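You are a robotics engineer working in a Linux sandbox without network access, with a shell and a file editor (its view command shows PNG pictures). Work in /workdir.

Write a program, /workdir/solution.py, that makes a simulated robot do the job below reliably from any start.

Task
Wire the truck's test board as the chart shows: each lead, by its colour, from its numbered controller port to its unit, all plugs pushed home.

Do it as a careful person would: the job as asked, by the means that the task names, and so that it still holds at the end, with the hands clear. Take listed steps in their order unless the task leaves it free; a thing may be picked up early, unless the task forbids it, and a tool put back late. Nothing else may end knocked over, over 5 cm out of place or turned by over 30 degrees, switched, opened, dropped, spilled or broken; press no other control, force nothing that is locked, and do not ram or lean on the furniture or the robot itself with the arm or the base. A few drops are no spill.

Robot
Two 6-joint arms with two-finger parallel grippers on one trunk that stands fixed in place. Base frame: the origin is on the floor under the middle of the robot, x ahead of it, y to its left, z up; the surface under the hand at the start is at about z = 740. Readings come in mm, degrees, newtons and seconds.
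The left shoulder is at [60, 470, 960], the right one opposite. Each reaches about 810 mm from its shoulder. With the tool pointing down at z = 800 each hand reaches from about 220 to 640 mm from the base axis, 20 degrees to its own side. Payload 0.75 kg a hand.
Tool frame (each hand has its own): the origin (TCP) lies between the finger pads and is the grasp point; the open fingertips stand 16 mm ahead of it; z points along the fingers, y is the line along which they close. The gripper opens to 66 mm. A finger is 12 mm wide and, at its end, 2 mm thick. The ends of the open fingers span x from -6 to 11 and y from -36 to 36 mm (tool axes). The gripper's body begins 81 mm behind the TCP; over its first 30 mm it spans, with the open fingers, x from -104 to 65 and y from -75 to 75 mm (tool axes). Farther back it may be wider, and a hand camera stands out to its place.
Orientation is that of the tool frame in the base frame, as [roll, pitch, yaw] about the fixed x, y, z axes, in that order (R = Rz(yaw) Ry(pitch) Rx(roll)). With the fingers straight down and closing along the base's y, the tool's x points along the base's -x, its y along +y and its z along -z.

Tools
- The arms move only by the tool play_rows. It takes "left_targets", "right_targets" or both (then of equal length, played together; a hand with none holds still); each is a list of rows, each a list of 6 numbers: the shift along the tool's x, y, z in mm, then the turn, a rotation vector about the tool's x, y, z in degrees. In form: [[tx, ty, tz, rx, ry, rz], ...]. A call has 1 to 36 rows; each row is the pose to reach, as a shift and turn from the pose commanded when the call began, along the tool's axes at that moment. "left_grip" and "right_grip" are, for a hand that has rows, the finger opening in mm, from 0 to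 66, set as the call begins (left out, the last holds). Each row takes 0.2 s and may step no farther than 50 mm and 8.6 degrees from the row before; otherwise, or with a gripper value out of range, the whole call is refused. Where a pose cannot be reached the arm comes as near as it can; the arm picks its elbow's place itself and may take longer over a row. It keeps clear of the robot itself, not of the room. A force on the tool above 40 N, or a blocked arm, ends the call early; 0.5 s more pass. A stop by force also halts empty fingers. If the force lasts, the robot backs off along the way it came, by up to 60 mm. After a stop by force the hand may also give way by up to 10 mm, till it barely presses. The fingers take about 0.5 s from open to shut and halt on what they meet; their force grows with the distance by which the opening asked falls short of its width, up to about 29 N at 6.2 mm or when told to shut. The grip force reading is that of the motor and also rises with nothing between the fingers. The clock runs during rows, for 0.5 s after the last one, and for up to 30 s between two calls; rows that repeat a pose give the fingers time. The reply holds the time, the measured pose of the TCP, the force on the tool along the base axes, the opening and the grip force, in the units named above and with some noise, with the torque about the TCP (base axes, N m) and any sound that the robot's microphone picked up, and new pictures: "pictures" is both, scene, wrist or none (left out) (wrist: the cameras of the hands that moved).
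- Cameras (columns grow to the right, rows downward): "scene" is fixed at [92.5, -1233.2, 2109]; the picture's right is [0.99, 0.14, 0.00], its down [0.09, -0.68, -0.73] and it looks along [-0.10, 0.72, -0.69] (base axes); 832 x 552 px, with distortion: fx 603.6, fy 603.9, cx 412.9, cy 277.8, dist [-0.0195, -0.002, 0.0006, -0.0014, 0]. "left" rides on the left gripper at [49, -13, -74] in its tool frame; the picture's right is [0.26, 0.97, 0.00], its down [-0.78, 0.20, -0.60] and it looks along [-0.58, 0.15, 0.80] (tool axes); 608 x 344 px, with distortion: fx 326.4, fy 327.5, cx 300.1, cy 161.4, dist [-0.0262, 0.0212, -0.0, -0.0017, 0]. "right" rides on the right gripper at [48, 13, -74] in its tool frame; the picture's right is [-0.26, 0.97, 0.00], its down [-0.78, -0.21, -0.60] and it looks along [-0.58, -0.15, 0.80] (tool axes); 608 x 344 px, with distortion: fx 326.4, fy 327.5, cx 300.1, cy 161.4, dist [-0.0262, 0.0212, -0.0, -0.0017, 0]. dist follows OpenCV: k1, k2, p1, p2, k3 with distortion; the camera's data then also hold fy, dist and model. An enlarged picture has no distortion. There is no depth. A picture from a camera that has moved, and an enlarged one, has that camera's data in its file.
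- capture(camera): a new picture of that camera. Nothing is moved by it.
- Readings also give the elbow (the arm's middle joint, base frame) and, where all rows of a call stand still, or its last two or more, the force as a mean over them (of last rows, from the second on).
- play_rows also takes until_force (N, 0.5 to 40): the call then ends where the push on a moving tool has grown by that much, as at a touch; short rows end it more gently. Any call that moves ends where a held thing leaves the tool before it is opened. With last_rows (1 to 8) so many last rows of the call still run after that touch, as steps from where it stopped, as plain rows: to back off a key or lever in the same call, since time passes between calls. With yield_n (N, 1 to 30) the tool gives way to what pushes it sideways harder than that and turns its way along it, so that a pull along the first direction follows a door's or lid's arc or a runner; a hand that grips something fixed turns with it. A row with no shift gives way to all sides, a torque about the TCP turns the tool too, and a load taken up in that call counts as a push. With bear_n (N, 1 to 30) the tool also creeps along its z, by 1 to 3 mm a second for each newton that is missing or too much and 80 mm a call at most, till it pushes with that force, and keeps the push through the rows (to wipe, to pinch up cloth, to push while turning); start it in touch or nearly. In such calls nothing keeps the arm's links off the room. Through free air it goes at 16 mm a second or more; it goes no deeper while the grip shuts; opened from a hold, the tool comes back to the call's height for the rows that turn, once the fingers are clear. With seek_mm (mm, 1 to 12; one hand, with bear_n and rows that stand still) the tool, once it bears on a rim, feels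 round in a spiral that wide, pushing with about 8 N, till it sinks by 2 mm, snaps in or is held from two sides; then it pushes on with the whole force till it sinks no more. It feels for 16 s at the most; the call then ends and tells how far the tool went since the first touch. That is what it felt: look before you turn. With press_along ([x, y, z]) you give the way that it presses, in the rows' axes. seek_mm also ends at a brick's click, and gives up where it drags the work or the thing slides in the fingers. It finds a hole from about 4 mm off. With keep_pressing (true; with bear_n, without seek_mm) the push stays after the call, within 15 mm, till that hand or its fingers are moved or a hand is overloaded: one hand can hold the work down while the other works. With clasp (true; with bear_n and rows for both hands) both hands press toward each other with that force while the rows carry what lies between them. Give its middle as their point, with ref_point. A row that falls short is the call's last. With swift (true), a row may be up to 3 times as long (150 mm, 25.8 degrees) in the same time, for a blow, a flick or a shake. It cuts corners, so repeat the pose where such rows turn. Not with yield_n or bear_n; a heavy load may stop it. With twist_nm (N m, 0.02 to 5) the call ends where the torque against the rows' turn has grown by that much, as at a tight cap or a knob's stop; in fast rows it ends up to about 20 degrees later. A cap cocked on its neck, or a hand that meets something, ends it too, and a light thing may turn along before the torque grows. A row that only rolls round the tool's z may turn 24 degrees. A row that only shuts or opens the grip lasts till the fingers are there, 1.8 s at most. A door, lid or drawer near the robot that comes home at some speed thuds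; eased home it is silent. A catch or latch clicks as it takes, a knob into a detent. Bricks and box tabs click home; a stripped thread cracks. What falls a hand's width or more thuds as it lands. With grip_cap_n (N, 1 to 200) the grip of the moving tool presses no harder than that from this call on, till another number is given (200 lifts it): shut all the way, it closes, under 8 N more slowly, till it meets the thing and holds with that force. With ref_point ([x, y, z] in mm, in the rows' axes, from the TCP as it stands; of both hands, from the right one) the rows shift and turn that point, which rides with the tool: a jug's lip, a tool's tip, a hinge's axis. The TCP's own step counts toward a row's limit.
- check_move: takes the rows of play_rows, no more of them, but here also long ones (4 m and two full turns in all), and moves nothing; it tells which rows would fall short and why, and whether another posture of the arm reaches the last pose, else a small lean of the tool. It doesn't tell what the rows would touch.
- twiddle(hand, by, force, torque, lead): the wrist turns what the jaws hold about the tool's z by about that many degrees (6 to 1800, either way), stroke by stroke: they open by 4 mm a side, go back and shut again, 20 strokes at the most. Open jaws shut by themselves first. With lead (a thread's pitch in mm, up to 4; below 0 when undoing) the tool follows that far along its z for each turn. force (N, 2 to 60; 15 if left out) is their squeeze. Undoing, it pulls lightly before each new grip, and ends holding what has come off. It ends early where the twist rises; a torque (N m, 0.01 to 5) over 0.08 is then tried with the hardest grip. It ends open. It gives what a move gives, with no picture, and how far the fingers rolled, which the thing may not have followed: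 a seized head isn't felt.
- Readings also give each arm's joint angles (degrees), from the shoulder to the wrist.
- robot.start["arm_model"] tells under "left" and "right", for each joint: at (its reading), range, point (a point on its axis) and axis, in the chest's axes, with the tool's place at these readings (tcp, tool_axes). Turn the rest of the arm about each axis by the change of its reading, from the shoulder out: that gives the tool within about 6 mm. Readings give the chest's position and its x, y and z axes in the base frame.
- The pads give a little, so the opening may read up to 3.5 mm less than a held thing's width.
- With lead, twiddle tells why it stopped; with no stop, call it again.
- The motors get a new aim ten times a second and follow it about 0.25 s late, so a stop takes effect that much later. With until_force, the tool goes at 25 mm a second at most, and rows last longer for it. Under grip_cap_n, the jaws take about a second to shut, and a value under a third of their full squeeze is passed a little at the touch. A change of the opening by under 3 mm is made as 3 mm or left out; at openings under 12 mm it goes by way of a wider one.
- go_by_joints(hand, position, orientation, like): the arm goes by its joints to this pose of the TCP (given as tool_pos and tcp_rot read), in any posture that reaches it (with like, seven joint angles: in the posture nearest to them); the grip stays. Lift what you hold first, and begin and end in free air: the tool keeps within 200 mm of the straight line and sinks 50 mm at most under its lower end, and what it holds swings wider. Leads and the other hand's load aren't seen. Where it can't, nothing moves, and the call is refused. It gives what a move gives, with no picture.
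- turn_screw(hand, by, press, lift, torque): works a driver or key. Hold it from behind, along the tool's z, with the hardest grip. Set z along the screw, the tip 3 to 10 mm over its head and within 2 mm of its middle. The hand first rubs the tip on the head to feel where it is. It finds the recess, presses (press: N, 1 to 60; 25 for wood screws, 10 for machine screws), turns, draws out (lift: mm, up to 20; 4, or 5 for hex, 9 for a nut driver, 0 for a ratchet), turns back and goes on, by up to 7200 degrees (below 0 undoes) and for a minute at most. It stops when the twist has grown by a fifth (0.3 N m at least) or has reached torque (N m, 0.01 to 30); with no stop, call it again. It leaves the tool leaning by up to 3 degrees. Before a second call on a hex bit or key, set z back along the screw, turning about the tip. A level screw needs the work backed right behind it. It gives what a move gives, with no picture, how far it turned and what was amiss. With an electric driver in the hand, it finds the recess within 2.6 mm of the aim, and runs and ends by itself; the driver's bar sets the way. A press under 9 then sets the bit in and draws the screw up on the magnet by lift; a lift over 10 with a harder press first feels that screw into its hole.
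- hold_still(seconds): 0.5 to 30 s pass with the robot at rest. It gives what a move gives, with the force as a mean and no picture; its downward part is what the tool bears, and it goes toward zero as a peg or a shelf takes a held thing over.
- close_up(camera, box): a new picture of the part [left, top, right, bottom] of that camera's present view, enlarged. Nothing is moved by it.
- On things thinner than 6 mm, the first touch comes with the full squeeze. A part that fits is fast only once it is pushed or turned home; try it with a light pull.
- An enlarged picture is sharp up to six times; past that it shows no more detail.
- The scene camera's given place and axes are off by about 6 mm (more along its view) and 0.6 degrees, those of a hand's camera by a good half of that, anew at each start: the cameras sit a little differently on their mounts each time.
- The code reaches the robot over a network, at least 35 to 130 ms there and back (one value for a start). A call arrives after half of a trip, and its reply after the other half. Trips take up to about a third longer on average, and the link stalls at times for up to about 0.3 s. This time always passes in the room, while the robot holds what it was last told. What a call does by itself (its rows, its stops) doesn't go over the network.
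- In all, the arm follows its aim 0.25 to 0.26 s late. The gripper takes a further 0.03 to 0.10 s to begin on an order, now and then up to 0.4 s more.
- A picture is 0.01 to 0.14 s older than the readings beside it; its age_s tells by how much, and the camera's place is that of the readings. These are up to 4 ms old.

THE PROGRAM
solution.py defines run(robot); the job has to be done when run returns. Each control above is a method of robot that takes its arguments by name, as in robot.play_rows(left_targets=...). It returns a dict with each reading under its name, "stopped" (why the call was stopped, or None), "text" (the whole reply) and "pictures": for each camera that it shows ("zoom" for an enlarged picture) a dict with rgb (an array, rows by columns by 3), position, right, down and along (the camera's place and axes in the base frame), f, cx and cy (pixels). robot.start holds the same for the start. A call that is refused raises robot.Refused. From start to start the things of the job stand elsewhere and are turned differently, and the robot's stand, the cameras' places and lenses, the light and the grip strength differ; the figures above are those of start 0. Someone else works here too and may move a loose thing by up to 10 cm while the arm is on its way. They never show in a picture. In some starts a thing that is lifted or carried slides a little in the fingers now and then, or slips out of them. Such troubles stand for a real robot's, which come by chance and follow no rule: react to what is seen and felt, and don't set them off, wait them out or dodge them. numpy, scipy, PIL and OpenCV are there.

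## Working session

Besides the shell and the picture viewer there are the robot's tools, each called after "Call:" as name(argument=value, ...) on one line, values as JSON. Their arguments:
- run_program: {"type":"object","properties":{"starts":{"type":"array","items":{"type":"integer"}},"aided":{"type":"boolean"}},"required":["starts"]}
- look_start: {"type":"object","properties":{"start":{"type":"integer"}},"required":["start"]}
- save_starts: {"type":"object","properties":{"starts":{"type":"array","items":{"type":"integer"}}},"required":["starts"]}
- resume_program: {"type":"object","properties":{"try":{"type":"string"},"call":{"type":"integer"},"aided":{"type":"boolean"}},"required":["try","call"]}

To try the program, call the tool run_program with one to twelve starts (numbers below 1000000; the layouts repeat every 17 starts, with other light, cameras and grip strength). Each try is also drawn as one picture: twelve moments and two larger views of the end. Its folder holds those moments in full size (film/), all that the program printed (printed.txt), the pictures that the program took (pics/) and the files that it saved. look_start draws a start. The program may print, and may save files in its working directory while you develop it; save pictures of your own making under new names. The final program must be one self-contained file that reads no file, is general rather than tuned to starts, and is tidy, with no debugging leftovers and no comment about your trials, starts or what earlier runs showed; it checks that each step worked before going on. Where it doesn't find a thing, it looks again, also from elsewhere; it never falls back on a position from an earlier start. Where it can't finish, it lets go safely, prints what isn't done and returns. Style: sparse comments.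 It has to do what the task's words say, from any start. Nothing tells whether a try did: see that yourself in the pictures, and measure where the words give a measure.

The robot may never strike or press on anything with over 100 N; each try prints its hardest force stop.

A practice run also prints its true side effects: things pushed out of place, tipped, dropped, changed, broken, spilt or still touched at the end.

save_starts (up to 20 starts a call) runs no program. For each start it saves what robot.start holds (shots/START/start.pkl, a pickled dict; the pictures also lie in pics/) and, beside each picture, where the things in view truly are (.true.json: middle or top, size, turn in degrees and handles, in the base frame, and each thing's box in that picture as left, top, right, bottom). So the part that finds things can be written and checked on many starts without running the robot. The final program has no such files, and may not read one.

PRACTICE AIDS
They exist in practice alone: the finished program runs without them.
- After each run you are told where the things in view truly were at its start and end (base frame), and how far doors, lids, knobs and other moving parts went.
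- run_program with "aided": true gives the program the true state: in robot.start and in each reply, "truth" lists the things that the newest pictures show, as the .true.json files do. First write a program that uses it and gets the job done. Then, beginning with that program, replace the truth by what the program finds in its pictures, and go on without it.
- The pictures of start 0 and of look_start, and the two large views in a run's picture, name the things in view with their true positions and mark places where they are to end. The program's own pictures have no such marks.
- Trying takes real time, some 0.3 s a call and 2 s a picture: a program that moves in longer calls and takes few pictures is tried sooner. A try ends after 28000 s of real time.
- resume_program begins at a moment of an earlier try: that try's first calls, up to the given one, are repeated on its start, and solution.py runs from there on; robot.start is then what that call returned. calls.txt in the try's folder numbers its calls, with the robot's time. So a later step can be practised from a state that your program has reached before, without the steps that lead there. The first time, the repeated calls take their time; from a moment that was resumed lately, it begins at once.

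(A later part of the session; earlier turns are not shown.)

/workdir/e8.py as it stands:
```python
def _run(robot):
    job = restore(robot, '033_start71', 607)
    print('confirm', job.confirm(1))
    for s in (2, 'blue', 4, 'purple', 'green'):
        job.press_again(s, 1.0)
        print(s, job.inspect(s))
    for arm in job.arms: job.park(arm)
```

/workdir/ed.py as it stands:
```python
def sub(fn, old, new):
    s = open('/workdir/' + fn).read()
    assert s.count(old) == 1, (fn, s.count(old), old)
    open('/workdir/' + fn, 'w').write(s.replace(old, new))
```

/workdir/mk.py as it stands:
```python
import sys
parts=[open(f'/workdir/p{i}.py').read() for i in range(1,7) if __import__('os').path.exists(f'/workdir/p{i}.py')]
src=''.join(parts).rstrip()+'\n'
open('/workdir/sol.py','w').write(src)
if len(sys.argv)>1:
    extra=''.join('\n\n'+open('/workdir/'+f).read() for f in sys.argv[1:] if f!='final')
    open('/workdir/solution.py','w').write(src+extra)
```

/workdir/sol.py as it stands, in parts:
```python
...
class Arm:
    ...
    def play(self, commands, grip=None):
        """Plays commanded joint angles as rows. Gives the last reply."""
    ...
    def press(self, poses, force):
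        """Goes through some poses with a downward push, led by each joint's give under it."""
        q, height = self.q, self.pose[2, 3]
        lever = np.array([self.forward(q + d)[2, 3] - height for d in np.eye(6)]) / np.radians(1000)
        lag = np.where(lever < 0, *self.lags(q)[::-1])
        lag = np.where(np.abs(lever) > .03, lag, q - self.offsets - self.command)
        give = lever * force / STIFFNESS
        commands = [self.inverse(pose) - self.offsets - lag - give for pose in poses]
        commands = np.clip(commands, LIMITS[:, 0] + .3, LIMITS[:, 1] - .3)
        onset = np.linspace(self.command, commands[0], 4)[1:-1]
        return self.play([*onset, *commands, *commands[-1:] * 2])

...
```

```bash
cd /workdir && python - <<'E'
from ed import sub
sub('p3.py','''        return self.play([*onset, *commands, *commands[-1:] * 2])''','''        return self.play([*onset, *commands, commands[-1], commands[-1]])''')
E
python mk.py dev.py dev2.py e8.py && diff <(cat old/v33/p[1-6].py 2>/dev/null || cat old/v33/sol.py) sol.py
```

```text
588a589
>         commands = np.clip(commands, LIMITS[:, 0] + .3, LIMITS[:, 1] - .3)
590c591
<         return self.play([*onset, *commands, *commands[-1:] * 2])
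---
>         return self.play([*onset, *commands, commands[-1], commands[-1]])
1084a1086
> PUSH_LEAD = np.array([0, 4, 0, 0, 0, 0])  # how far a push is commanded beyond the joints' places
1143c1145
<             if cost < np.inf:
---
>             if cost + arm.strain(q + PUSH_LEAD) < np.inf:
1192,1193c1194,1195
<                 cost += sum(3 * coincide(move.plug._replace(pose=move.spot), plug._replace(pose=spot))
<                             for move in self.tried if move.spot is not None)
---
>                 cost += 3 * sum(norm((move.spot - spot)[:3, 3]) < 30 for move in self.tried
>                                 if move.socket is None and move.plug.colour == plug.colour)
1402,1405d1403
<     def __init__(self, robot):
<         super().__init__(robot)
<         self.holders = {}  # socket: the arm that pushed its plug, and the way to hold that plug
< 
1495c1493,1494
<             arm.press([shifted(start, (arm.pose[2, 3] - start[2, 3] - 1) * UP)], force + 4)
---
>             sink = (arm.pose[2, 3] - start[2, 3] - 1) * UP
>             arm.press([shifted(start, sink)], max(21, force + 4))
1579a1579,1598
>     def regrasp(self, arm, plug, hold):
>         """Closes the fingers on a standing plug, lining them up by sight. True if they hold it."""
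>         pose = plug.pose
>         near, middle, far = self.way_out(pose @ inv(hold), pose)
>         if not (arm.move(far, pace=18) and arm.move(middle, pace=14)):
>             return False
>         view = arm.view(pose[:3, 3], 1.8)
>         view.veil = self.other_leads(view, plug.colour)
>         guesses = [pose @ nudge((0, 0, 0, roll, 0, 0)) for roll in (0, -30, 30)]
>         fits = [fit_plug(view, plug.colour, guess, (4, 4, 2, 15, 1, 1), 1, (7, 5, 3, 3), search=30)
>                 for guess in guesses]
>         best = max(fits, key=lambda fit: fit.count)
>         shift = (best.pose - pose)[:3, 3] * (best.support > .5)
>         for tool, pace in ((near, 10), (pose @ inv(hold), 4)):
>             arm.move(shifted(tool, shift), 22, pace, learn=False)
>             if norm((arm.pose - shifted(tool, shift))[:3, 3]) > 4:
>                 return False
>         arm.grip(0)
>         return arm.gap > 8.5
> 
1582,1585c1601,1607
<         plug, (arm, grip) = self.seated[socket], self.holders[socket]
<         home = self.board @ plug.pose
<         tool = shifted(home, gap * UP) @ inv(grip)
<         way = self.way_out(tool, home)[::-1]
---
>         plug, hold = self.seated.pop(socket), held(28)
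>         ways = {arm: self.insertion(arm, socket, hold) for arm in self.arms}
>         self.seated[socket] = plug
>         arm = min(ways, key=ways.get)
>         cost, azimuth = ways[arm]
>         pose = shifted(self.board @ upright(socket, azimuth), gap * UP)
>         above = shifted(self.way_out(pose @ inv(hold), pose)[-1], 90 * UP)
1587,1596c1609,1619
<         if self.travel(arm, arm.inverse(shifted(way[0], 90 * UP)), 22):
<             if all(arm.move(pose, pace=pace) for pose, pace in zip(way + [tool], (18, 14, 10, 4))):
<                 arm.grip(0)
<                 if arm.holding and gap > 2:
<                     self.push(arm, grip)
<                 elif arm.holding:
<                     for force in (12, 20, 1):
<                         arm.press([shifted(arm.pose, -UP * (force > 1))], force)
<             self.let_go(arm, home)
<             self.rise(arm)
---
>         if cost == np.inf or not self.travel(arm, arm.inverse(above), 44):
>             return
>         if self.regrasp(arm, plug._replace(pose=pose), hold):
>             self.seated[socket] = plug._replace(pose=upright(socket, azimuth))
>             if gap > 2:
>                 self.push(arm, hold)
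>             else:
>                 for force in (12, 21, 1):
>                     arm.press([shifted(arm.pose, -UP * (force > 1))], force)
>         self.let_go(arm, pose)
>         self.rise(arm)
1638c1661
<         self.seated[socket], self.holders[socket] = plug, (arm, frame(hold[:3, 3], grip[:3, :3]))
---
>         self.seated[socket] = plug
```

Call:
resume_program(try="033_start71", call=607)

```text
start 71: the program ran to its end; ended at 1421 s after 112 calls; force stops 0; side effects: none; picture: runs/035_start71/film.png
truly, at the start (base frame, mm): orange lead middle [343.0, 144.0, 743.0]; orange plug middle [333.0, 316.0, 746.0], turned -77.0 degrees; orange plug middle [352.0, -29.0, 746.0], turned -106.0 degrees; yellow lead middle [325.0, -37.0, 743.0]; yellow plug middle [299.0, 134.0, 746.0], turned -72.0 degrees; yellow plug middle [349.0, -208.0, 746.0], turned -101.0 degrees; red lead middle [408.0, 74.0, 743.0]; red plug middle [371.0, 241.0, 746.0], turned -38.0 degrees; red plug middle [450.0, -93.0, 746.0], turned -80.0 degrees; blue lead middle [419.0, -77.0, 743.0]; blue plug middle [452.0, 92.0, 746.0], turned -83.0 degrees; blue plug middle [384.0, -246.0, 746.0], turned -111.0 degrees; printed battery cover middle [430.0, 360.0, 749.0], turned -85.0 degrees; test board middle [555.0, 52.0, 768.0], turned -89.0 degrees; spares box right front ear middle [375.0, 437.0, 741.0], turned to -0.0 degrees (shut 90.0, open 0.0); spares box right side middle [464.0, 437.0, 741.0], turned to -0.0 degrees (shut 90.0, open 0.0)
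truly, at the end (base frame, mm): orange lead middle [542.0, 156.0, 849.0]; orange plug middle [524.0, 266.0, 784.0], turned -1.0 degrees; orange plug middle [536.0, 33.0, 786.0], turned 167.0 degrees; yellow lead middle [523.0, 169.0, 870.0]; yellow plug middle [525.0, 181.0, 784.0], turned -12.0 degrees; yellow plug middle [536.0, 105.0, 786.0], turned -142.0 degrees; red lead middle [545.0, 10.0, 817.0]; red plug middle [528.0, -79.0, 785.0], turned 52.0 degrees; red plug middle [537.0, -3.0, 786.0], turned 166.0 degrees; blue lead middle [511.0, -36.0, 832.0]; blue plug middle [529.0, -164.0, 784.0], turned 103.0 degrees; blue plug middle [536.0, 69.0, 786.0], turned -154.0 degrees; spares box right front ear middle [375.0, 437.0, 741.0], turned to -0.0 degrees (shut 90.0, open 0.0); spares box inner wall middle [316.0, 550.0, 741.0], turned to -0.0 degrees (shut 90.0, open 0.0); spares box wall top middle [345.0, 550.0, 741.0], turned to -0.0 degrees (shut 90.0, open 0.0); spares box front wall middle [375.0, 550.0, 741.0], turned to -0.0 degrees (shut 90.0, open 0.0)
truly, parts that move: spares box right front ear turns from 90 (shut) to 0 (open) degrees: -0 at the start, -0 to -0 on the way, -0 at the end; spares box right side turns from 90 (shut) to 0 (open) degrees: -0 at the start, -0 to -0 on the way, -0 at the end; spares box right back ear turns from 90 (shut) to 0 (open) degrees: 0 at the start, 0 to 0 on the way, 0 at the end; spares box right lid wing turns from 90 (shut) to 0 (open) degrees: 0 at the start, 0 to 0 on the way, 0 at the end; spares box wall top turns from 90 (shut) to 0 (open) degrees: -0 at the start, -0 to -0 on the way, -0 at the end; spares box inner wall turns from 90 (shut) to 0 (open) degrees: -0 at the start, -0 to -0 on the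 way, -0 at the end; spares box front wall turns from 90 (shut) to 0 (open) degrees: -0 at the start, -0 to -0 on the way, -0 at the end
confirm True
2 -0.040924124920593385
blue -0.14896623285994792
4 -0.04557662734089263
purple 0.06686756693511597
green -0.11495579704148895
8 seated 250s cpu 4s
```

```bash
cd /workdir && grep -E "regrasp|press|inspect|heard|STOP|SHORT" runs/035_start71/log.txt | cut -c1-150; python mk.py dev.py dev2.py; mkdir -p old/v36 && cp p[1-6].py sol.py old/v36/
```

```text
[611 v1] inspect 1 1.2899169073134544
[618 v2] regrasp True left 15.5 0.96/97 0.96/101 0.96/97
[619 v2] press 12 err [-0.1  -0.01  0.61] F [2.16, -2.71, 16.35] 15.5
[620 v2] press 21 err [-0.19  0.08 -0.39] F [6.26, -5.69, 21.71] 15.5
[621 v2] press 1 err [-0.2 -0.1  0.1] F [3.79, -3.98, 6.09] 15.5
[626 v2] press_again 1 1.2899169073134544
[628 v3] inspect 1 -0.19400431492465486
[635 v4] regrasp True left 15.5 0.94/96 0.96/97 0.93/96
[636 v4] press 12 err [ 0.01 -0.11  0.41] F [2.44, -2.3, 16.13] 15.5
[637 v4] press 21 err [-0.59 -0.23  0.62] F [4.31, -4.36, 22.24] 15.5
[638 v4] press 1 err [-0.1  0.  -0.1] F [-0.82, 0.1, 5.99] 15.5
[643 v4] press_again 2 1.0
[645 v5] inspect 2 -0.040924124920593385
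[652 v6] regrasp True left 10.9 0.87/89 0.95/99 0.89/89
[653 v6] press 12 err [ 0.   -0.02  0.71] F [1.55, -1.76, 16.66] 10.9
[654 v6] press 21 err [ 0.1  -0.11  0.8 ] F [3.56, -1.23, 23.41] 10.9
[655 v6] press 1 err [-0.2  0.   0.3] F [-0.41, -0.38, 7.92] 10.9
[660 v6] press_again blue 1.0
[662 v7] inspect blue -0.14896623285994792
[669 v8] regrasp True left 11.1 0.95/96 0.85/86 0.94/95
[670 v8] press 12 err [ 0.1  -0.2   0.71] F [-2.08, 1.11, 17.39] 10.9
[671 v8] press 21 err [ 0.11 -0.01  0.72] F [-0.03, -1.68, 26.48] 10.9
[672 v8] press 1 err [-0.1  0.   0.2] F [-4.09, 2.69, 9.0] 10.9
[677 v8] press_again 4 1.0
[681 v9] inspect 4 -0.04557662734089263
[688 v10] regrasp True right 10.9 0.95/100 0.93/100 0.90/95
[689 v10] press 12 err [ 0.09 -0.4   0.99] F [3.13, 1.04, 16.65] 10.9
[690 v10] press 21 err [ 0.34 -0.46  0.81] F [3.82, 2.27, 24.81] 10.9
[691 v10] press 1 err [-0.43  0.54 -0.31] F [1.83, 0.98, 7.35] 10.9
[696 v10] press_again purple 1.0
[698 v11] inspect purple 0.06686756693511597
[707 v12] regrasp True left 10.9 0.90/95 0.87/90 0.91/97
[708 v12] press 12 err [-0.1  -0.11  0.6 ] F [5.98, -3.95, 13.6] 10.9
[709 v12] press 21 err [ 0.1  -0.13  0.31] F [4.91, -4.09, 23.82] 10.9
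[710 v12] press 1 err [-0.1 -0.1  0.2] F [-0.41, 0.25, 7.03] 10.9
[715 v12] press_again green 1.0
[717 v13] inspect green -0.11495579704148895
```

Call:
run_program(starts=[88,105,78,68,69,70,74,75,76,77,79,107])

```text
start 88: the program ran to its end; ended at 1080 s after 562 calls; force stops 0; side effects: none; picture: runs/036_start88/film.png
truly, at the start (base frame, mm): orange lead middle [343.0, 144.0, 743.0]; orange plug middle [333.0, 316.0, 746.0], turned -77.0 degrees; orange plug middle [352.0, -29.0, 746.0], turned -106.0 degrees; yellow lead middle [325.0, -37.0, 743.0]; yellow plug middle [299.0, 134.0, 746.0], turned -72.0 degrees; yellow plug middle [349.0, -208.0, 746.0], turned -101.0 degrees; red lead middle [408.0, 74.0, 743.0]; red plug middle [371.0, 241.0, 746.0], turned -38.0 degrees; red plug middle [450.0, -93.0, 746.0], turned -80.0 degrees; blue lead middle [419.0, -77.0, 743.0]; blue plug middle [452.0, 92.0, 746.0], turned -83.0 degrees; blue plug middle [384.0, -246.0, 746.0], turned -111.0 degrees; printed battery cover middle [430.0, 360.0, 749.0], turned -85.0 degrees; test board middle [555.0, 52.0, 768.0], turned -89.0 degrees; spares box right front ear middle [375.0, 437.0, 741.0], turned to -0.0 degrees (shut 90.0, open 0.0); spares box right side middle [464.0, 437.0, 741.0], turned to -0.0 degrees (shut 90.0, open 0.0)
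truly, at the end (base frame, mm): orange lead middle [545.0, 156.0, 849.0]; orange plug middle [524.0, 266.0, 784.0], turned 9.0 degrees; orange plug middle [537.0, 33.0, 787.0], turned 166.0 degrees; yellow lead middle [531.0, 90.0, 830.0]; yellow plug middle [536.0, 105.0, 787.0], turned -11.0 degrees; yellow plug middle [525.0, 181.0, 785.0], turned 79.0 degrees; red lead middle [546.0, 11.0, 817.0]; red plug middle [528.0, -79.0, 785.0], turned 52.0 degrees; red plug middle [537.0, -3.0, 786.0], turned 166.0 degrees; blue lead middle [527.0, -27.0, 824.0]; blue plug middle [528.0, -164.0, 785.0], turned -86.0 degrees; blue plug middle [536.0, 69.0, 787.0], turned -153.0 degrees; spares box right front ear middle [375.0, 437.0, 741.0], turned to -0.0 degrees (shut 90.0, open 0.0); spares box inner wall middle [316.0, 550.0, 741.0], turned to -0.0 degrees (shut 90.0, open 0.0); spares box front wall middle [375.0, 550.0, 741.0], turned to -0.0 degrees (shut 90.0, open 0.0); printed battery cover middle [430.0, 360.0, 749.0], turned -85.0 degrees
truly, parts that move: spares box right front ear turns from 90 (shut) to 0 (open) degrees: -0 at the start, -0 to -0 on the way, -0 at the end; spares box right side turns from 90 (shut) to 0 (open) degrees: -0 at the start, -0 to -0 on the way, -0 at the end; spares box right back ear turns from 90 (shut) to 0 (open) degrees: 0 at the start, 0 to 0 on the way, 0 at the end; spares box inner wall turns from 90 (shut) to 0 (open) degrees: -0 at the start, -0 to -0 on the way, -0 at the end; spares box front wall turns from 90 (shut) to 0 (open) degrees: -0 at the start, -0 to -0 on the way, -0 at the end; spares box wall top turns from 90 (shut) to 0 (open) degrees: -0 at the start, -0 to -0 on the way, -0 at the end
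8 seated 1364s cpu 49s

start 105: the program ran to its end; ended at 1126 s after 604 calls; force stops 0; side effects: none; picture: runs/036_start105/film.png
truly, at the start (base frame, mm): orange lead middle [343.0, 144.0, 743.0]; orange plug middle [333.0, 316.0, 746.0], turned -77.0 degrees; orange plug middle [352.0, -29.0, 746.0], turned -106.0 degrees; yellow lead middle [325.0, -37.0, 743.0]; yellow plug middle [299.0, 134.0, 746.0], turned -72.0 degrees; yellow plug middle [349.0, -208.0, 746.0], turned -101.0 degrees; red lead middle [408.0, 74.0, 743.0]; red plug middle [371.0, 241.0, 746.0], turned -38.0 degrees; red plug middle [450.0, -93.0, 746.0], turned -80.0 degrees; blue lead middle [419.0, -77.0, 743.0]; blue plug middle [452.0, 92.0, 746.0], turned -83.0 degrees; blue plug middle [384.0, -246.0, 746.0], turned -111.0 degrees; test board middle [555.0, 52.0, 768.0], turned -89.0 degrees; printed battery cover middle [430.0, 360.0, 749.0], turned -85.0 degrees; spares box right front ear middle [375.0, 437.0, 741.0], turned to -0.0 degrees (shut 90.0, open 0.0); spares box right side middle [464.0, 437.0, 741.0], turned to -0.0 degrees (shut 90.0, open 0.0)
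truly, at the end (base frame, mm): orange lead middle [537.0, 144.0, 852.0]; orange plug middle [524.0, 266.0, 784.0], turned 10.0 degrees; orange plug middle [536.0, 34.0, 788.0], turned 78.0 degrees; yellow lead middle [517.0, 88.0, 814.0]; yellow plug middle [536.0, 105.0, 786.0], turned -12.0 degrees; yellow plug middle [525.0, 181.0, 785.0], turned 89.0 degrees; red lead middle [544.0, 8.0, 810.0]; red plug middle [528.0, -78.0, 785.0], turned 53.0 degrees; red plug middle [537.0, -3.0, 787.0], turned 166.0 degrees; blue lead middle [512.0, -36.0, 835.0]; blue plug middle [529.0, -164.0, 784.0], turned 94.0 degrees; blue plug middle [536.0, 69.0, 787.0], turned -150.0 degrees; spares box right front ear middle [375.0, 437.0, 741.0], turned to -0.0 degrees (shut 90.0, open 0.0); spares box inner wall middle [316.0, 550.0, 741.0], turned to -0.0 degrees (shut 90.0, open 0.0); spares box wall top middle [345.0, 550.0, 741.0], turned to -0.0 degrees (shut 90.0, open 0.0); spares box front wall middle [375.0, 550.0, 741.0], turned to -0.0 degrees (shut 90.0, open 0.0)
truly, parts that move: spares box right front ear turns from 90 (shut) to 0 (open) degrees: -0 at the start, -0 to -0 on the way, -0 at the end; spares box right side turns from 90 (shut) to 0 (open) degrees: -0 at the start, -0 to -0 on the way, -0 at the end; spares box right back ear turns from 90 (shut) to 0 (open) degrees: 0 at the start, 0 to 0 on the way, 0 at the end; spares box back wall turns from 90 (shut) to 0 (open) degrees: -0 at the start, -0 to -0 on the way, -0 at the end; spares box inner wall turns from 90 (shut) to 0 (open) degrees: -0 at the start, -0 to -0 on the way, -0 at the end; spares box wall top turns from 90 (shut) to 0 (open) degrees: -0 at the start, -0 to -0 on the way, -0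 at the end; spares box front wall turns from 90 (shut) to 0 (open) degrees: -0 at the start, -0 to -0 on the way, -0 at the end
8 seated 1433s cpu 52s

start 78: the program ran to its end; ended at 933 s after 521 calls; force stops 0; side effects: none; picture: runs/036_start78/film.png
truly, at the start (base frame, mm): orange lead middle [440.0, -21.0, 743.0]; orange plug middle [456.0, 151.0, 746.0], turned 101.0 degrees; orange plug middle [420.0, -192.0, 746.0], turned -112.0 degrees; yellow lead middle [277.0, -39.0, 743.0]; yellow plug middle [277.0, 134.0, 746.0], turned -80.0 degrees; yellow plug middle [276.0, -211.0, 746.0], turned -109.0 degrees; red lead middle [454.0, 100.0, 744.0]; red plug middle [442.0, 272.0, 746.0], turned 155.0 degrees; red plug middle [475.0, -72.0, 746.0], turned 39.0 degrees; blue lead middle [419.0, -84.0, 744.0]; blue plug middle [467.0, 82.0, 746.0], turned -106.0 degrees; blue plug middle [383.0, -252.0, 746.0], turned -174.0 degrees; printed battery cover middle [430.0, 360.0, 749.0], turned -85.0 degrees; test board middle [578.0, 14.0, 768.0], turned -93.0 degrees; spares box right front ear middle [375.0, 437.0, 741.0], turned to -0.0 degrees (shut 90.0, open 0.0); spares box right side middle [464.0, 437.0, 741.0], turned to -0.0 degrees (shut 90.0, open 0.0)
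truly, at the end (base frame, mm): orange lead middle [559.0, 111.0, 852.0]; orange plug middle [560.0, 230.0, 784.0], turned 7.0 degrees; orange plug middle [559.0, -3.0, 786.0], turned -168.0 degrees; yellow lead middle [574.0, 140.0, 864.0]; yellow plug middle [556.0, 145.0, 785.0], turned 72.0 degrees; yellow plug middle [563.0, 68.0, 787.0], turned -149.0 degrees; red lead middle [533.0, -82.0, 874.0]; red plug middle [543.0, -115.0, 784.0], turned 13.0 degrees; blue lead middle [554.0, -88.0, 852.0]; blue plug middle [540.0, -200.0, 785.0], turned -180.0 degrees; blue plug middle [561.0, 32.0, 786.0], turned -154.0 degrees; spares box inner wall middle [316.0, 550.0, 741.0], turned to -0.0 degrees (shut 90.0, open 0.0); spares box front wall middle [375.0, 550.0, 741.0], turned to -0.0 degrees (shut 90.0, open 0.0); spares box middle [464.0, 550.0, 741.0], turned -90.0 degrees; trailer wheel middle [515.0, -606.0, 790.0], turned -90.0 degrees; spares box left front ear middle [375.0, 663.0, 741.0], turned to -0.0 degrees (shut 90.0, open 0.0)
truly, parts that move: spares box right front ear turns from 90 (shut) to 0 (open) degrees: -0 at the start, -0 to -0 on the way, -0 at the end; spares box right side turns from 90 (shut) to 0 (open) degrees: -0 at the start, -0 to -0 on the way, -0 at the end; spares box right lid wing turns from 90 (shut) to 0 (open) degrees: 0 at the start, 0 to 0 on the way, 0 at the end; spares box back wall turns from 90 (shut) to 0 (open) degrees: -0 at the start, -0 to -0 on the way, -0 at the end; spares box front wall turns from 90 (shut) to 0 (open) degrees: -0 at the start, -0 to -0 on the way, -0 at the end; spares box right back ear turns from 90 (shut) to 0 (open) degrees: 0 at the start, 0 to 0 on the way, 0 at the end; spares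 box inner wall turns from 90 (shut) to 0 (open) degrees: -0 at the start, -0 to -0 on the way, -0 at the end; spares box wall top turns from 90 (shut) to 0 (open) degrees: -0 at the start, -0 to -0 on the way, -0 at the end
8 seated 1259s cpu 45s

start 68: the program ran to its end; ended at 876 s after 483 calls; force stops 0; side effects: none; picture: runs/036_start68/film.png
truly, at the start (base frame, mm): orange lead middle [363.0, 22.0, 743.0]; orange plug middle [376.0, 194.0, 746.0], turned -84.0 degrees; orange plug middle [351.0, -150.0, 746.0], turned -107.0 degrees; yellow lead middle [277.0, 9.0, 743.0]; yellow plug middle [279.0, -164.0, 746.0], turned -108.0 degrees; red lead middle [428.0, 51.0, 743.0]; red plug middle [444.0, 223.0, 746.0], turned -70.0 degrees; red plug middle [411.0, -121.0, 746.0], turned -125.0 degrees; blue lead middle [378.0, -67.0, 743.0]; blue plug middle [408.0, 103.0, 746.0], turned -71.0 degrees; blue plug middle [338.0, -234.0, 746.0], turned -125.0 degrees; test board middle [572.0, -1.0, 768.0], turned -95.0 degrees; printed battery cover middle [430.0, 360.0, 749.0], turned -85.0 degrees; spares box right front ear middle [375.0, 437.0, 741.0], turned to -0.0 degrees (shut 90.0, open 0.0); spares box right side middle [464.0, 437.0, 741.0], turned to -0.0 degrees (shut 90.0, open 0.0)
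truly, at the end (base frame, mm): orange lead middle [558.0, 106.0, 852.0]; orange plug middle [564.0, 216.0, 785.0], turned -9.0 degrees; orange plug middle [553.0, -17.0, 787.0], turned -169.0 degrees; yellow lead middle [541.0, 141.0, 824.0]; yellow plug middle [560.0, 54.0, 787.0], turned 70.0 degrees; yellow plug middle [557.0, 131.0, 785.0], turned 160.0 degrees; red lead middle [554.0, -103.0, 875.0]; red plug middle [550.0, -53.0, 787.0], turned -34.0 degrees; red plug middle [532.0, -128.0, 785.0], turned -169.0 degrees; blue lead middle [544.0, -103.0, 853.0]; blue plug middle [556.0, 18.0, 787.0], turned -20.0 degrees; blue plug middle [524.0, -213.0, 785.0], turned 101.0 degrees; spares box right front ear middle [375.0, 437.0, 741.0], turned to -0.0 degrees (shut 90.0, open 0.0); spares box inner wall middle [316.0, 550.0, 741.0], turned to -0.0 degrees (shut 90.0, open 0.0); spares box wall top middle [345.0, 550.0, 741.0], turned to -0.0 degrees (shut 90.0, open 0.0); spares box front wall middle [375.0, 550.0, 741.0], turned to -0.0 degrees (shut 90.0, open 0.0)
truly, parts that move: spares box right front ear turns from 90 (shut) to 0 (open) degrees: -0 at the start, -0 to -0 on the way, -0 at the end; spares box right side turns from 90 (shut) to 0 (open) degrees: -0 at the start, -0 to -0 on the way, -0 at the end; spares box right back ear turns from 90 (shut) to 0 (open) degrees: 0 at the start, 0 to 0 on the way, 0 at the end; spares box right lid wing turns from 90 (shut) to 0 (open) degrees: 0 at the start, 0 to 0 on the way, 0 at the end; spares box inner wall turns from 90 (shut) to 0 (open) degrees: -0 at the start, -0 to -0 on the way, -0 at the end; spares box wall top turns from 90 (shut) to 0 (open) degrees: -0 at the start, -0 to -0 on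 the way, -0 at the end; spares box front wall turns from 90 (shut) to 0 (open) degrees: -0 at the start, -0 to -0 on the way, -0 at the end
8 seated 1170s cpu 43s

start 69: the program ran to its end; ended at 907 s after 497 calls; force stops 0; side effects: none; picture: runs/036_start69/film.png
truly, at the start (base frame, mm): orange lead middle [303.0, 84.0, 743.0]; orange plug middle [282.0, 256.0, 746.0], turned -68.0 degrees; orange plug middle [324.0, -86.0, 746.0], turned -87.0 degrees; yellow lead middle [283.0, 82.0, 744.0]; yellow plug middle [321.0, 248.0, 746.0], turned -89.0 degrees; yellow plug middle [278.0, -87.0, 746.0], turned -159.0 degrees; red lead middle [386.0, 24.0, 743.0]; red plug middle [370.0, 196.0, 746.0], turned -60.0 degrees; red plug middle [400.0, -148.0, 746.0], turned -113.0 degrees; blue lead middle [298.0, -17.0, 747.0]; blue plug middle [323.0, 155.0, 746.0], turned -35.0 degrees; blue plug middle [257.0, -185.0, 746.0], turned 163.0 degrees; test board middle [516.0, 96.0, 768.0], turned -90.0 degrees; printed battery cover middle [380.0, 410.0, 749.0], turned -85.0 degrees; spares box right side middle [414.0, 487.0, 741.0], turned to -0.0 degrees (shut 90.0, open 0.0); spares box right front ear middle [325.0, 487.0, 741.0], turned to -0.0 degrees (shut 90.0, open 0.0)
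truly, at the end (base frame, mm): orange lead middle [488.0, 201.0, 852.0]; orange plug middle [485.0, 311.0, 785.0], turned 8.0 degrees; orange plug middle [497.0, 78.0, 787.0], turned 164.0 degrees; yellow lead middle [512.0, 163.0, 866.0]; yellow plug middle [486.0, 227.0, 785.0], turned -3.0 degrees; yellow plug middle [497.0, 150.0, 787.0], turned 76.0 degrees; red lead middle [508.0, 16.0, 874.0]; red plug middle [498.0, 43.0, 787.0], turned -14.0 degrees; red plug middle [489.0, -34.0, 784.0], turned -164.0 degrees; blue lead middle [501.0, 0.0, 853.0]; blue plug middle [497.0, 114.0, 787.0], turned 165.0 degrees; blue plug middle [490.0, -119.0, 785.0], turned 105.0 degrees; printed battery cover middle [380.0, 410.0, 749.0], turned -85.0 degrees; spares box right front ear middle [325.0, 487.0, 741.0], turned to -0.0 degrees (shut 90.0, open 0.0); trailer wheel middle [465.0, -556.0, 790.0], turned -90.0 degrees; spares box right side middle [414.0, 487.0, 741.0], turned to -0.0 degrees (shut 90.0, open 0.0)
truly, parts that move: spares box right side turns from 90 (shut) to 0 (open) degrees: -0 at the start, -0 to -0 on the way, -0 at the end; spares box right front ear turns from 90 (shut) to 0 (open) degrees: -0 at the start, -0 to -0 on the way, -0 at the end; spares box front wall turns from 90 (shut) to 0 (open) degrees: -0 at the start, -0 to -0 on the way, -0 at the end; spares box wall top turns from 90 (shut) to 0 (open) degrees: -0 at the start, -0 to -0 on the way, -0 at the end; spares box right back ear turns from 90 (shut) to 0 (open) degrees: 0 at the start, 0 to 0 on the way, 0 at the end; spares box right lid wing turns from 90 (shut) to 0 (open) degrees: 0 at the start, 0 to 0 on the way, 0 at the end
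8 seated 1158s cpu 44s

start 70: the program ran to its end; ended at 1009 s after 540 calls; force stops 0; side effects: none; picture: runs/036_start70/film.png
truly, at the start (base frame, mm): orange lead middle [356.0, 6.0, 743.0]; orange plug middle [344.0, 178.0, 746.0], turned -77.0 degrees; orange plug middle [370.0, -166.0, 746.0], turned -106.0 degrees; yellow lead middle [277.0, -58.0, 743.0]; yellow plug middle [255.0, 113.0, 746.0], turned -73.0 degrees; yellow plug middle [297.0, -230.0, 746.0], turned -102.0 degrees; red lead middle [374.0, 64.0, 743.0]; red plug middle [370.0, 237.0, 746.0], turned -35.0 degrees; red plug middle [378.0, -109.0, 746.0], turned -131.0 degrees; blue lead middle [339.0, -66.0, 743.0]; blue plug middle [341.0, 107.0, 746.0], turned -71.0 degrees; blue plug middle [334.0, -239.0, 746.0], turned -109.0 degrees; test board middle [494.0, 33.0, 768.0], turned -91.0 degrees; printed battery cover middle [380.0, 360.0, 749.0], turned -85.0 degrees; spares box right front ear middle [325.0, 437.0, 741.0], turned to -0.0 degrees (shut 90.0, open 0.0); spares box right side middle [414.0, 437.0, 741.0], turned to -0.0 degrees (shut 90.0, open 0.0)
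truly, at the end (base frame, mm): orange lead middle [478.0, 136.0, 852.0]; orange plug middle [472.0, 249.0, 784.0], turned 7.0 degrees; yellow lead middle [481.0, 153.0, 870.0]; yellow plug middle [469.0, 164.0, 785.0], turned -16.0 degrees; yellow plug middle [477.0, 88.0, 786.0], turned -155.0 degrees; red lead middle [491.0, -57.0, 866.0]; red plug middle [462.0, -96.0, 785.0], turned -167.0 degrees; blue lead middle [450.0, -73.0, 828.0]; blue plug middle [459.0, -181.0, 785.0], turned 10.0 degrees; spares box right front ear middle [325.0, 437.0, 741.0], turned to -0.0 degrees (shut 90.0, open 0.0); printed battery cover middle [380.0, 360.0, 749.0], turned -85.0 degrees; spares box wall top middle [295.0, 550.0, 741.0], turned to -0.0 degrees (shut 90.0, open 0.0); spares box front wall middle [325.0, 550.0, 741.0], turned to -0.0 degrees (shut 90.0, open 0.0); spares box inner wall middle [266.0, 550.0, 741.0], turned to -0.0 degrees (shut 90.0, open 0.0); spares box right side middle [414.0, 437.0, 741.0], turned to -0.0 degrees (shut 90.0, open 0.0); trailer wheel middle [465.0, -606.0, 790.0], turned -90.0 degrees
truly, parts that move: spares box right front ear turns from 90 (shut) to 0 (open) degrees: -0 at the start, -0 to -0 on the way, -0 at the end; spares box right side turns from 90 (shut) to 0 (open) degrees: -0 at the start, -0 to -0 on the way, -0 at the end; spares box front wall turns from 90 (shut) to 0 (open) degrees: -0 at the start, -0 to -0 on the way, -0 at the end; spares box wall top turns from 90 (shut) to 0 (open) degrees: -0 at the start, -0 to -0 on the way, -0 at the end; spares box right back ear turns from 90 (shut) to 0 (open) degrees: 0 at the start, 0 to 0 on the way, 0 at the end; spares box inner wall turns from 90 (shut)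 to 0 (open) degrees: -0 at the start, -0 to -0 on the way, -0 at the end
8 seated 1199s cpu 50s

start 74: the program ran to its end; ended at 1404 s after 771 calls; force stops 0; side effects: none; picture: runs/036_start74/film.png
truly, at the start (base frame, mm): orange lead middle [297.0, 43.0, 743.0]; orange plug middle [305.0, -130.0, 746.0], turned 96.0 degrees; yellow lead middle [317.0, 111.0, 743.0]; yellow plug middle [314.0, -62.0, 746.0], turned 145.0 degrees; red lead middle [387.0, 57.0, 743.0]; red plug middle [386.0, 230.0, 746.0], turned -65.0 degrees; red plug middle [385.0, -115.0, 746.0], turned -119.0 degrees; blue lead middle [342.0, 21.0, 743.0]; blue plug middle [331.0, 193.0, 746.0], turned -69.0 degrees; blue plug middle [353.0, -152.0, 746.0], turned -108.0 degrees; test board middle [515.0, 54.0, 768.0], turned -83.0 degrees; printed battery cover middle [380.0, 410.0, 749.0], turned -85.0 degrees; spares box right side middle [414.0, 487.0, 741.0], turned to -0.0 degrees (shut 90.0, open 0.0); spares box right front ear middle [325.0, 487.0, 741.0], turned to -0.0 degrees (shut 90.0, open 0.0); spares box right back ear middle [502.0, 487.0, 741.0], turned to 0.0 degrees (shut 90.0, open 0.0); wiring chart middle [755.0, 75.0, 873.0], turned -86.0 degrees
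truly, at the end (base frame, mm): orange lead middle [465.0, 159.0, 827.0]; orange plug middle [497.0, 34.0, 786.0], turned -9.0 degrees; orange plug middle [461.0, 264.0, 785.0], turned -175.0 degrees; yellow lead middle [501.0, 124.0, 870.0]; yellow plug middle [471.0, 180.0, 785.0], turned 6.0 degrees; yellow plug middle [490.0, 105.0, 787.0], turned 170.0 degrees; red lead middle [519.0, -73.0, 860.0]; red plug middle [502.0, -2.0, 786.0], turned -9.0 degrees; red plug middle [500.0, -79.0, 785.0], turned 112.0 degrees; blue lead middle [519.0, -52.0, 848.0]; blue plug middle [494.0, 69.0, 786.0], turned -9.0 degrees; blue plug middle [510.0, -163.0, 785.0], turned -167.0 degrees; spares box right front ear middle [325.0, 487.0, 741.0], turned to -0.0 degrees (shut 90.0, open 0.0); printed battery cover middle [380.0, 410.0, 749.0], turned -85.0 degrees; trailer wheel middle [465.0, -556.0, 790.0], turned -90.0 degrees; spares box right side middle [414.0, 487.0, 741.0], turned to -0.0 degrees (shut 90.0, open 0.0)
truly, parts that move: spares box right side turns from 90 (shut) to 0 (open) degrees: -0 at the start, -0 to -0 on the way, -0 at the end; spares box right front ear turns from 90 (shut) to 0 (open) degrees: -0 at the start, -0 to -0 on the way, -0 at the end; spares box right back ear turns from 90 (shut) to 0 (open) degrees: 0 at the start, 0 to 0 on the way, 0 at the end; spares box front wall turns from 90 (shut) to 0 (open) degrees: -0 at the start, -0 to -0 on the way, -0 at the end; spares box wall top turns from 90 (shut) to 0 (open) degrees: -0 at the start, -0 to -0 on the way, -0 at the end
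8 seated 1759s cpu 71s

start 75: the program ran to its end; ended at 881 s after 486 calls; force stops 0; side effects: none; picture: runs/036_start75/film.png
truly, at the start (base frame, mm): orange plug middle [285.0, -35.0, 746.0], turned -88.0 degrees; yellow lead middle [266.0, 16.0, 743.0]; yellow plug middle [279.0, -156.0, 746.0], turned -131.0 degrees; red lead middle [345.0, 161.0, 743.0]; red plug middle [328.0, 333.0, 746.0], turned -60.0 degrees; red plug middle [360.0, -11.0, 746.0], turned -113.0 degrees; blue lead middle [405.0, 25.0, 743.0]; blue plug middle [409.0, 198.0, 746.0], turned -73.0 degrees; blue plug middle [399.0, -147.0, 746.0], turned -108.0 degrees; test board middle [528.0, 91.0, 768.0], turned -85.0 degrees; printed battery cover middle [380.0, 460.0, 749.0], turned -85.0 degrees; spares box right front ear middle [325.0, 537.0, 741.0], turned to -0.0 degrees (shut 90.0, open 0.0); spares box right side middle [414.0, 537.0, 741.0], turned to -0.0 degrees (shut 90.0, open 0.0); spares box right back ear middle [502.0, 537.0, 741.0], turned to 0.0 degrees (shut 90.0, open 0.0); leaf spring middle [580.0, -374.0, 767.0], turned -90.0 degrees
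truly, at the end (base frame, mm): orange lead middle [511.0, 197.0, 846.0]; orange plug middle [482.0, 303.0, 785.0], turned 103.0 degrees; orange plug middle [511.0, 72.0, 787.0], turned 170.0 degrees; yellow lead middle [472.0, 227.0, 820.0]; yellow plug middle [505.0, 144.0, 787.0], turned 82.0 degrees; yellow plug middle [489.0, 219.0, 785.0], turned 171.0 degrees; red lead middle [526.0, -14.0, 874.0]; red plug middle [514.0, 36.0, 786.0], turned -9.0 degrees; red plug middle [511.0, -41.0, 785.0], turned -159.0 degrees; blue lead middle [519.0, -14.0, 852.0]; blue plug middle [508.0, 108.0, 787.0], turned -10.0 degrees; blue plug middle [517.0, -125.0, 785.0], turned -174.0 degrees; trailer wheel middle [465.0, -506.0, 790.0], turned -90.0 degrees; printed battery cover middle [380.0, 460.0, 749.0], turned -85.0 degrees; spares box right front ear middle [325.0, 537.0, 741.0], turned to -0.0 degrees (shut 90.0, open 0.0); spares box right side middle [414.0, 537.0, 741.0], turned to -0.0 degrees (shut 90.0, open 0.0)
truly, parts that move: spares box right front ear turns from 90 (shut) to 0 (open) degrees: -0 at the start, -0 to -0 on the way, -0 at the end; spares box right side turns from 90 (shut) to 0 (open) degrees: -0 at the start, -0 to -0 on the way, -0 at the end; spares box right back ear turns from 90 (shut) to 0 (open) degrees: 0 at the start, 0 to 0 on the way, 0 at the end; spares box front wall turns from 90 (shut) to 0 (open) degrees: -0 at the start, -0 to -0 on the way, -0 at the end; spares box inner wall turns from 90 (shut) to 0 (open) degrees: -0 at the start, -0 to -0 on the way, -0 at the end
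8 seated 1204s cpu 44s

start 76: the program ran to its end; ended at 1013 s after 552 calls; force stops 0; side effects: none; picture: runs/036_start76/film.png
truly, at the start (base frame, mm): orange lead middle [282.0, 63.0, 743.0]; orange plug middle [255.0, 233.0, 746.0], turned -73.0 degrees; orange plug middle [317.0, -105.0, 746.0], turned -87.0 degrees; yellow lead middle [252.0, -8.0, 743.0]; yellow plug middle [237.0, 164.0, 746.0], turned -76.0 degrees; yellow plug middle [266.0, -180.0, 746.0], turned -104.0 degrees; red lead middle [366.0, 75.0, 743.0]; red plug middle [353.0, 247.0, 746.0], turned -61.0 degrees; red plug middle [378.0, -97.0, 746.0], turned -114.0 degrees; blue lead middle [294.0, -12.0, 744.0]; blue plug middle [310.0, -182.0, 746.0], turned -131.0 degrees; test board middle [505.0, 72.0, 768.0], turned -85.0 degrees; printed battery cover middle [380.0, 410.0, 749.0], turned -85.0 degrees; spares box right side middle [414.0, 487.0, 741.0], turned to -0.0 degrees (shut 90.0, open 0.0); spares box right front ear middle [325.0, 487.0, 741.0], turned to -0.0 degrees (shut 90.0, open 0.0); spares box right back ear middle [502.0, 487.0, 741.0], turned to 0.0 degrees (shut 90.0, open 0.0)
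truly, at the end (base frame, mm): orange lead middle [481.0, 177.0, 849.0]; orange plug middle [458.0, 284.0, 784.0], turned 106.0 degrees; orange plug middle [488.0, 53.0, 787.0], turned 171.0 degrees; yellow lead middle [480.0, 138.0, 870.0]; yellow plug middle [465.0, 200.0, 785.0], turned -8.0 degrees; yellow plug middle [481.0, 125.0, 787.0], turned 80.0 degrees; red lead middle [506.0, -26.0, 874.0]; red plug middle [491.0, 17.0, 786.0], turned -6.0 degrees; red plug middle [488.0, -60.0, 785.0], turned -159.0 degrees; blue lead middle [497.0, -22.0, 851.0]; blue plug middle [485.0, 89.0, 786.0], turned 79.0 degrees; blue plug middle [495.0, -144.0, 785.0], turned -162.0 degrees; printed battery cover middle [380.0, 410.0, 749.0], turned -85.0 degrees; spares box right front ear middle [325.0, 487.0, 741.0], turned to -0.0 degrees (shut 90.0, open 0.0); trailer wheel middle [465.0, -556.0, 790.0], turned -90.0 degrees; spares box right side middle [414.0, 487.0, 741.0], turned to -0.0 degrees (shut 90.0, open 0.0)
truly, parts that move: spares box right side turns from 90 (shut) to 0 (open) degrees: -0 at the start, -0 to -0 on the way, -0 at the end; spares box right front ear turns from 90 (shut) to 0 (open) degrees: -0 at the start, -0 to -0 on the way, -0 at the end; spares box right back ear turns from 90 (shut) to 0 (open) degrees: 0 at the start, 0 to 0 on the way, 0 at the end; spares box front wall turns from 90 (shut) to 0 (open) degrees: -0 at the start, -0 to -0 on the way, -0 at the end; spares box wall top turns from 90 (shut) to 0 (open) degrees: -0 at the start, -0 to -0 on the way, -0 at the end
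8 seated 1217s cpu 51s

start 77: the program ran to its end; ended at 923 s after 495 calls; force stops 0; side effects: none; picture: runs/036_start77/film.png
truly, at the start (base frame, mm): orange lead middle [354.0, -1.0, 743.0]; orange plug middle [344.0, 172.0, 746.0], turned 39.0 degrees; orange plug middle [369.0, -173.0, 746.0], turned 157.0 degrees; yellow lead middle [323.0, -73.0, 743.0]; yellow plug middle [282.0, 94.0, 746.0], turned -62.0 degrees; yellow plug middle [363.0, -241.0, 746.0], turned -110.0 degrees; red lead middle [396.0, -78.0, 743.0]; red plug middle [377.0, 94.0, 746.0], turned -6.0 degrees; red plug middle [412.0, -250.0, 746.0], turned -162.0 degrees; blue lead middle [417.0, -142.0, 743.0]; blue plug middle [401.0, 30.0, 746.0], turned -54.0 degrees; blue plug middle [438.0, -314.0, 746.0], turned -104.0 degrees; printed battery cover middle [430.0, 260.0, 749.0], turned -85.0 degrees; test board middle [571.0, -86.0, 768.0], turned -85.0 degrees; spares box right front ear middle [375.0, 337.0, 741.0], turned to -0.0 degrees (shut 90.0, open 0.0); spares box right side middle [464.0, 337.0, 741.0], turned to -0.0 degrees (shut 90.0, open 0.0)
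truly, at the end (base frame, mm): orange lead middle [536.0, 3.0, 852.0]; orange plug middle [524.0, 125.0, 785.0], turned -9.0 degrees; orange plug middle [552.0, -106.0, 787.0], turned 110.0 degrees; yellow lead middle [549.0, 35.0, 866.0]; yellow plug middle [531.0, 41.0, 785.0], turned 82.0 degrees; yellow plug middle [547.0, -35.0, 787.0], turned -162.0 degrees; red lead middle [576.0, -190.0, 872.0]; red plug middle [556.0, -142.0, 787.0], turned 19.0 degrees; red plug middle [553.0, -219.0, 785.0], turned -173.0 degrees; blue lead middle [556.0, -191.0, 850.0]; blue plug middle [560.0, -303.0, 785.0], turned -7.0 degrees; blue plug middle [550.0, -70.0, 786.0], turned -161.0 degrees; spares box inner wall middle [316.0, 450.0, 741.0], turned to -0.0 degrees (shut 90.0, open 0.0); spares box front wall middle [375.0, 450.0, 741.0], turned to -0.0 degrees (shut 90.0, open 0.0); spares box left front ear middle [375.0, 563.0, 741.0], turned to -0.0 degrees (shut 90.0, open 0.0); spares box middle [464.0, 450.0, 741.0], turned -90.0 degrees
truly, parts that move: spares box right front ear turns from 90 (shut) to 0 (open) degrees: -0 at the start, -0 to -0 on the way, -0 at the end; spares box right side turns from 90 (shut) to 0 (open) degrees: -0 at the start, -0 to -0 on the way, -0 at the end; spares box inner wall turns from 90 (shut) to 0 (open) degrees: -0 at the start, -0 to -0 on the way, -0 at the end; spares box right back ear turns from 90 (shut) to 0 (open) degrees: 0 at the start, 0 to 0 on the way, 0 at the end; spares box wall top turns from 90 (shut) to 0 (open) degrees: -0 at the start, -0 to -0 on the way, -0 at the end; spares box front wall turns from 90 (shut) to 0 (open) degrees: -0 at the start, -0 to -0 on the way, -0 at the end; spares box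 left front ear turns from 90 (shut) to 0 (open) degrees: -0 at the start, -0 to -0 on the way, -0 at the end
8 seated 1135s cpu 43s

start 79: the program ran to its end; ended at 926 s after 503 calls; force stops 0; side effects: none; picture: runs/036_start79/film.png
truly, at the start (base frame, mm): orange lead middle [341.0, -35.0, 743.0]; orange plug middle [343.0, 138.0, 746.0], turned -81.0 degrees; orange plug middle [338.0, -207.0, 746.0], turned -110.0 degrees; yellow lead middle [306.0, -55.0, 743.0]; yellow plug middle [304.0, -228.0, 746.0], turned -110.0 degrees; red lead middle [437.0, 43.0, 743.0]; red plug middle [409.0, 209.0, 746.0], turned -81.0 degrees; red plug middle [391.0, -112.0, 749.0], turned 16.0 degrees; blue lead middle [386.0, -54.0, 743.0]; blue plug middle [384.0, 117.0, 746.0], turned -65.0 degrees; blue plug middle [412.0, -224.0, 746.0], turned -103.0 degrees; test board middle [554.0, -9.0, 768.0], turned -94.0 degrees; printed battery cover middle [430.0, 360.0, 749.0], turned -85.0 degrees; spares box right front ear middle [375.0, 437.0, 741.0], turned to -0.0 degrees (shut 90.0, open 0.0)
truly, at the end (base frame, mm): orange lead middle [539.0, 95.0, 852.0]; orange plug middle [542.0, 208.0, 785.0], turned 80.0 degrees; orange plug middle [534.0, -25.0, 786.0], turned -170.0 degrees; yellow lead middle [553.0, 114.0, 866.0]; yellow plug middle [536.0, 123.0, 785.0], turned 69.0 degrees; yellow plug middle [540.0, 46.0, 787.0], turned -158.0 degrees; red lead middle [537.0, -96.0, 871.0]; red plug middle [532.0, -61.0, 787.0], turned -30.0 degrees; red plug middle [516.0, -137.0, 785.0], turned -170.0 degrees; blue lead middle [526.0, -100.0, 852.0]; blue plug middle [536.0, 10.0, 787.0], turned 103.0 degrees; blue plug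 middle [509.0, -221.0, 784.0], turned 178.0 degrees; spares box right front ear middle [375.0, 437.0, 741.0], turned to -0.0 degrees (shut 90.0, open 0.0); spares box inner wall middle [316.0, 550.0, 741.0], turned to -0.0 degrees (shut 90.0, open 0.0); spares box wall top middle [345.0, 550.0, 741.0], turned to -0.0 degrees (shut 90.0, open 0.0); spares box front wall middle [375.0, 550.0, 741.0], turned to -0.0 degrees (shut 90.0, open 0.0)
truly, parts that move: spares box right front ear turns from 90 (shut) to 0 (open) degrees: -0 at the start, -0 to -0 on the way, -0 at the end; spares box right side turns from 90 (shut) to 0 (open) degrees: -0 at the start, -0 to -0 on the way, -0 at the end; spares box right back ear turns from 90 (shut) to 0 (open) degrees: 0 at the start, 0 to 0 on the way, 0 at the end; spares box inner wall turns from 90 (shut) to 0 (open) degrees: -0 at the start, -0 to -0 on the way, -0 at the end; spares box wall top turns from 90 (shut) to 0 (open) degrees: -0 at the start, -0 to -0 on the way, -0 at the end; spares box front wall turns from 90 (shut) to 0 (open) degrees: -0 at the start, -0 to -0 on the way, -0 at the end
8 seated 1151s cpu 45s

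start 107: the program ran to its end; ended at 985 s after 544 calls; force stops 0; side effects: none; picture: runs/036_start107/film.png
truly, at the start (base frame, mm): orange lead middle [325.0, 30.0, 743.0]; orange plug middle [336.0, 203.0, 746.0], turned -87.0 degrees; orange plug middle [311.0, -142.0, 746.0], turned -95.0 degrees; yellow lead middle [314.0, -46.0, 743.0]; yellow plug middle [311.0, 127.0, 746.0], turned -91.0 degrees; yellow plug middle [314.0, -218.0, 746.0], turned -82.0 degrees; red lead middle [397.0, 10.0, 743.0]; red plug middle [383.0, 182.0, 746.0], turned -61.0 degrees; red plug middle [409.0, -162.0, 746.0], turned -114.0 degrees; blue lead middle [387.0, -119.0, 743.0]; blue plug middle [366.0, 52.0, 746.0], turned -63.0 degrees; blue plug middle [407.0, -291.0, 746.0], turned -101.0 degrees; leaf spring middle [630.0, -524.0, 767.0], turned -90.0 degrees; test board middle [558.0, -62.0, 768.0], turned -92.0 degrees; spring rest middle [630.0, -550.0, 752.0], turned -90.0 degrees; leaf spring middle [630.0, -576.0, 767.0], turned -90.0 degrees
truly, at the end (base frame, mm): orange lead middle [545.0, 44.0, 849.0]; orange plug middle [536.0, 153.0, 785.0], turned 73.0 degrees; orange plug middle [538.0, -80.0, 786.0], turned -167.0 degrees; yellow lead middle [549.0, 68.0, 859.0]; yellow plug middle [533.0, 68.0, 785.0], turned -15.0 degrees; yellow plug middle [541.0, -8.0, 786.0], turned -167.0 degrees; red lead middle [534.0, -104.0, 817.0]; red plug middle [525.0, -191.0, 785.0], turned 102.0 degrees; red plug middle [538.0, -116.0, 787.0], turned -167.0 degrees; blue lead middle [535.0, -171.0, 825.0]; blue plug middle [522.0, -276.0, 785.0], turned -2.0 degrees; blue plug middle [540.0, -44.0, 787.0], turned -79.0 degrees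; spares box inner wall middle [316.0, 500.0, 741.0], turned to -0.0 degrees (shut 90.0, open 0.0); spares box wall top middle [345.0, 500.0, 741.0], turned to -0.0 degrees (shut 90.0, open 0.0); spares box front wall middle [375.0, 500.0, 741.0], turned to -0.0 degrees (shut 90.0, open 0.0); spares box right front ear middle [375.0, 387.0, 741.0], turned to -0.0 degrees (shut 90.0, open 0.0)
truly, parts that move: spares box right front ear turns from 90 (shut) to 0 (open) degrees: -0 at the start, -0 to -0 on the way, -0 at the end; spares box right side turns from 90 (shut) to 0 (open) degrees: -0 at the start, -0 to -0 on the way, -0 at the end; spares box right back ear turns from 90 (shut) to 0 (open) degrees: 0 at the start, 0 to 0 on the way, 0 at the end; spares box inner wall turns from 90 (shut) to 0 (open) degrees: -0 at the start, -0 to -0 on the way, -0 at the end; spares box wall top turns from 90 (shut) to 0 (open) degrees: -0 at the start, -0 to -0 on the way, -0 at the end; spares box front wall turns from 90 (shut) to 0 (open) degrees: -0 at the start, -0 to -0 on the way, -0 at the end
8 seated 1283s cpu 49s
```

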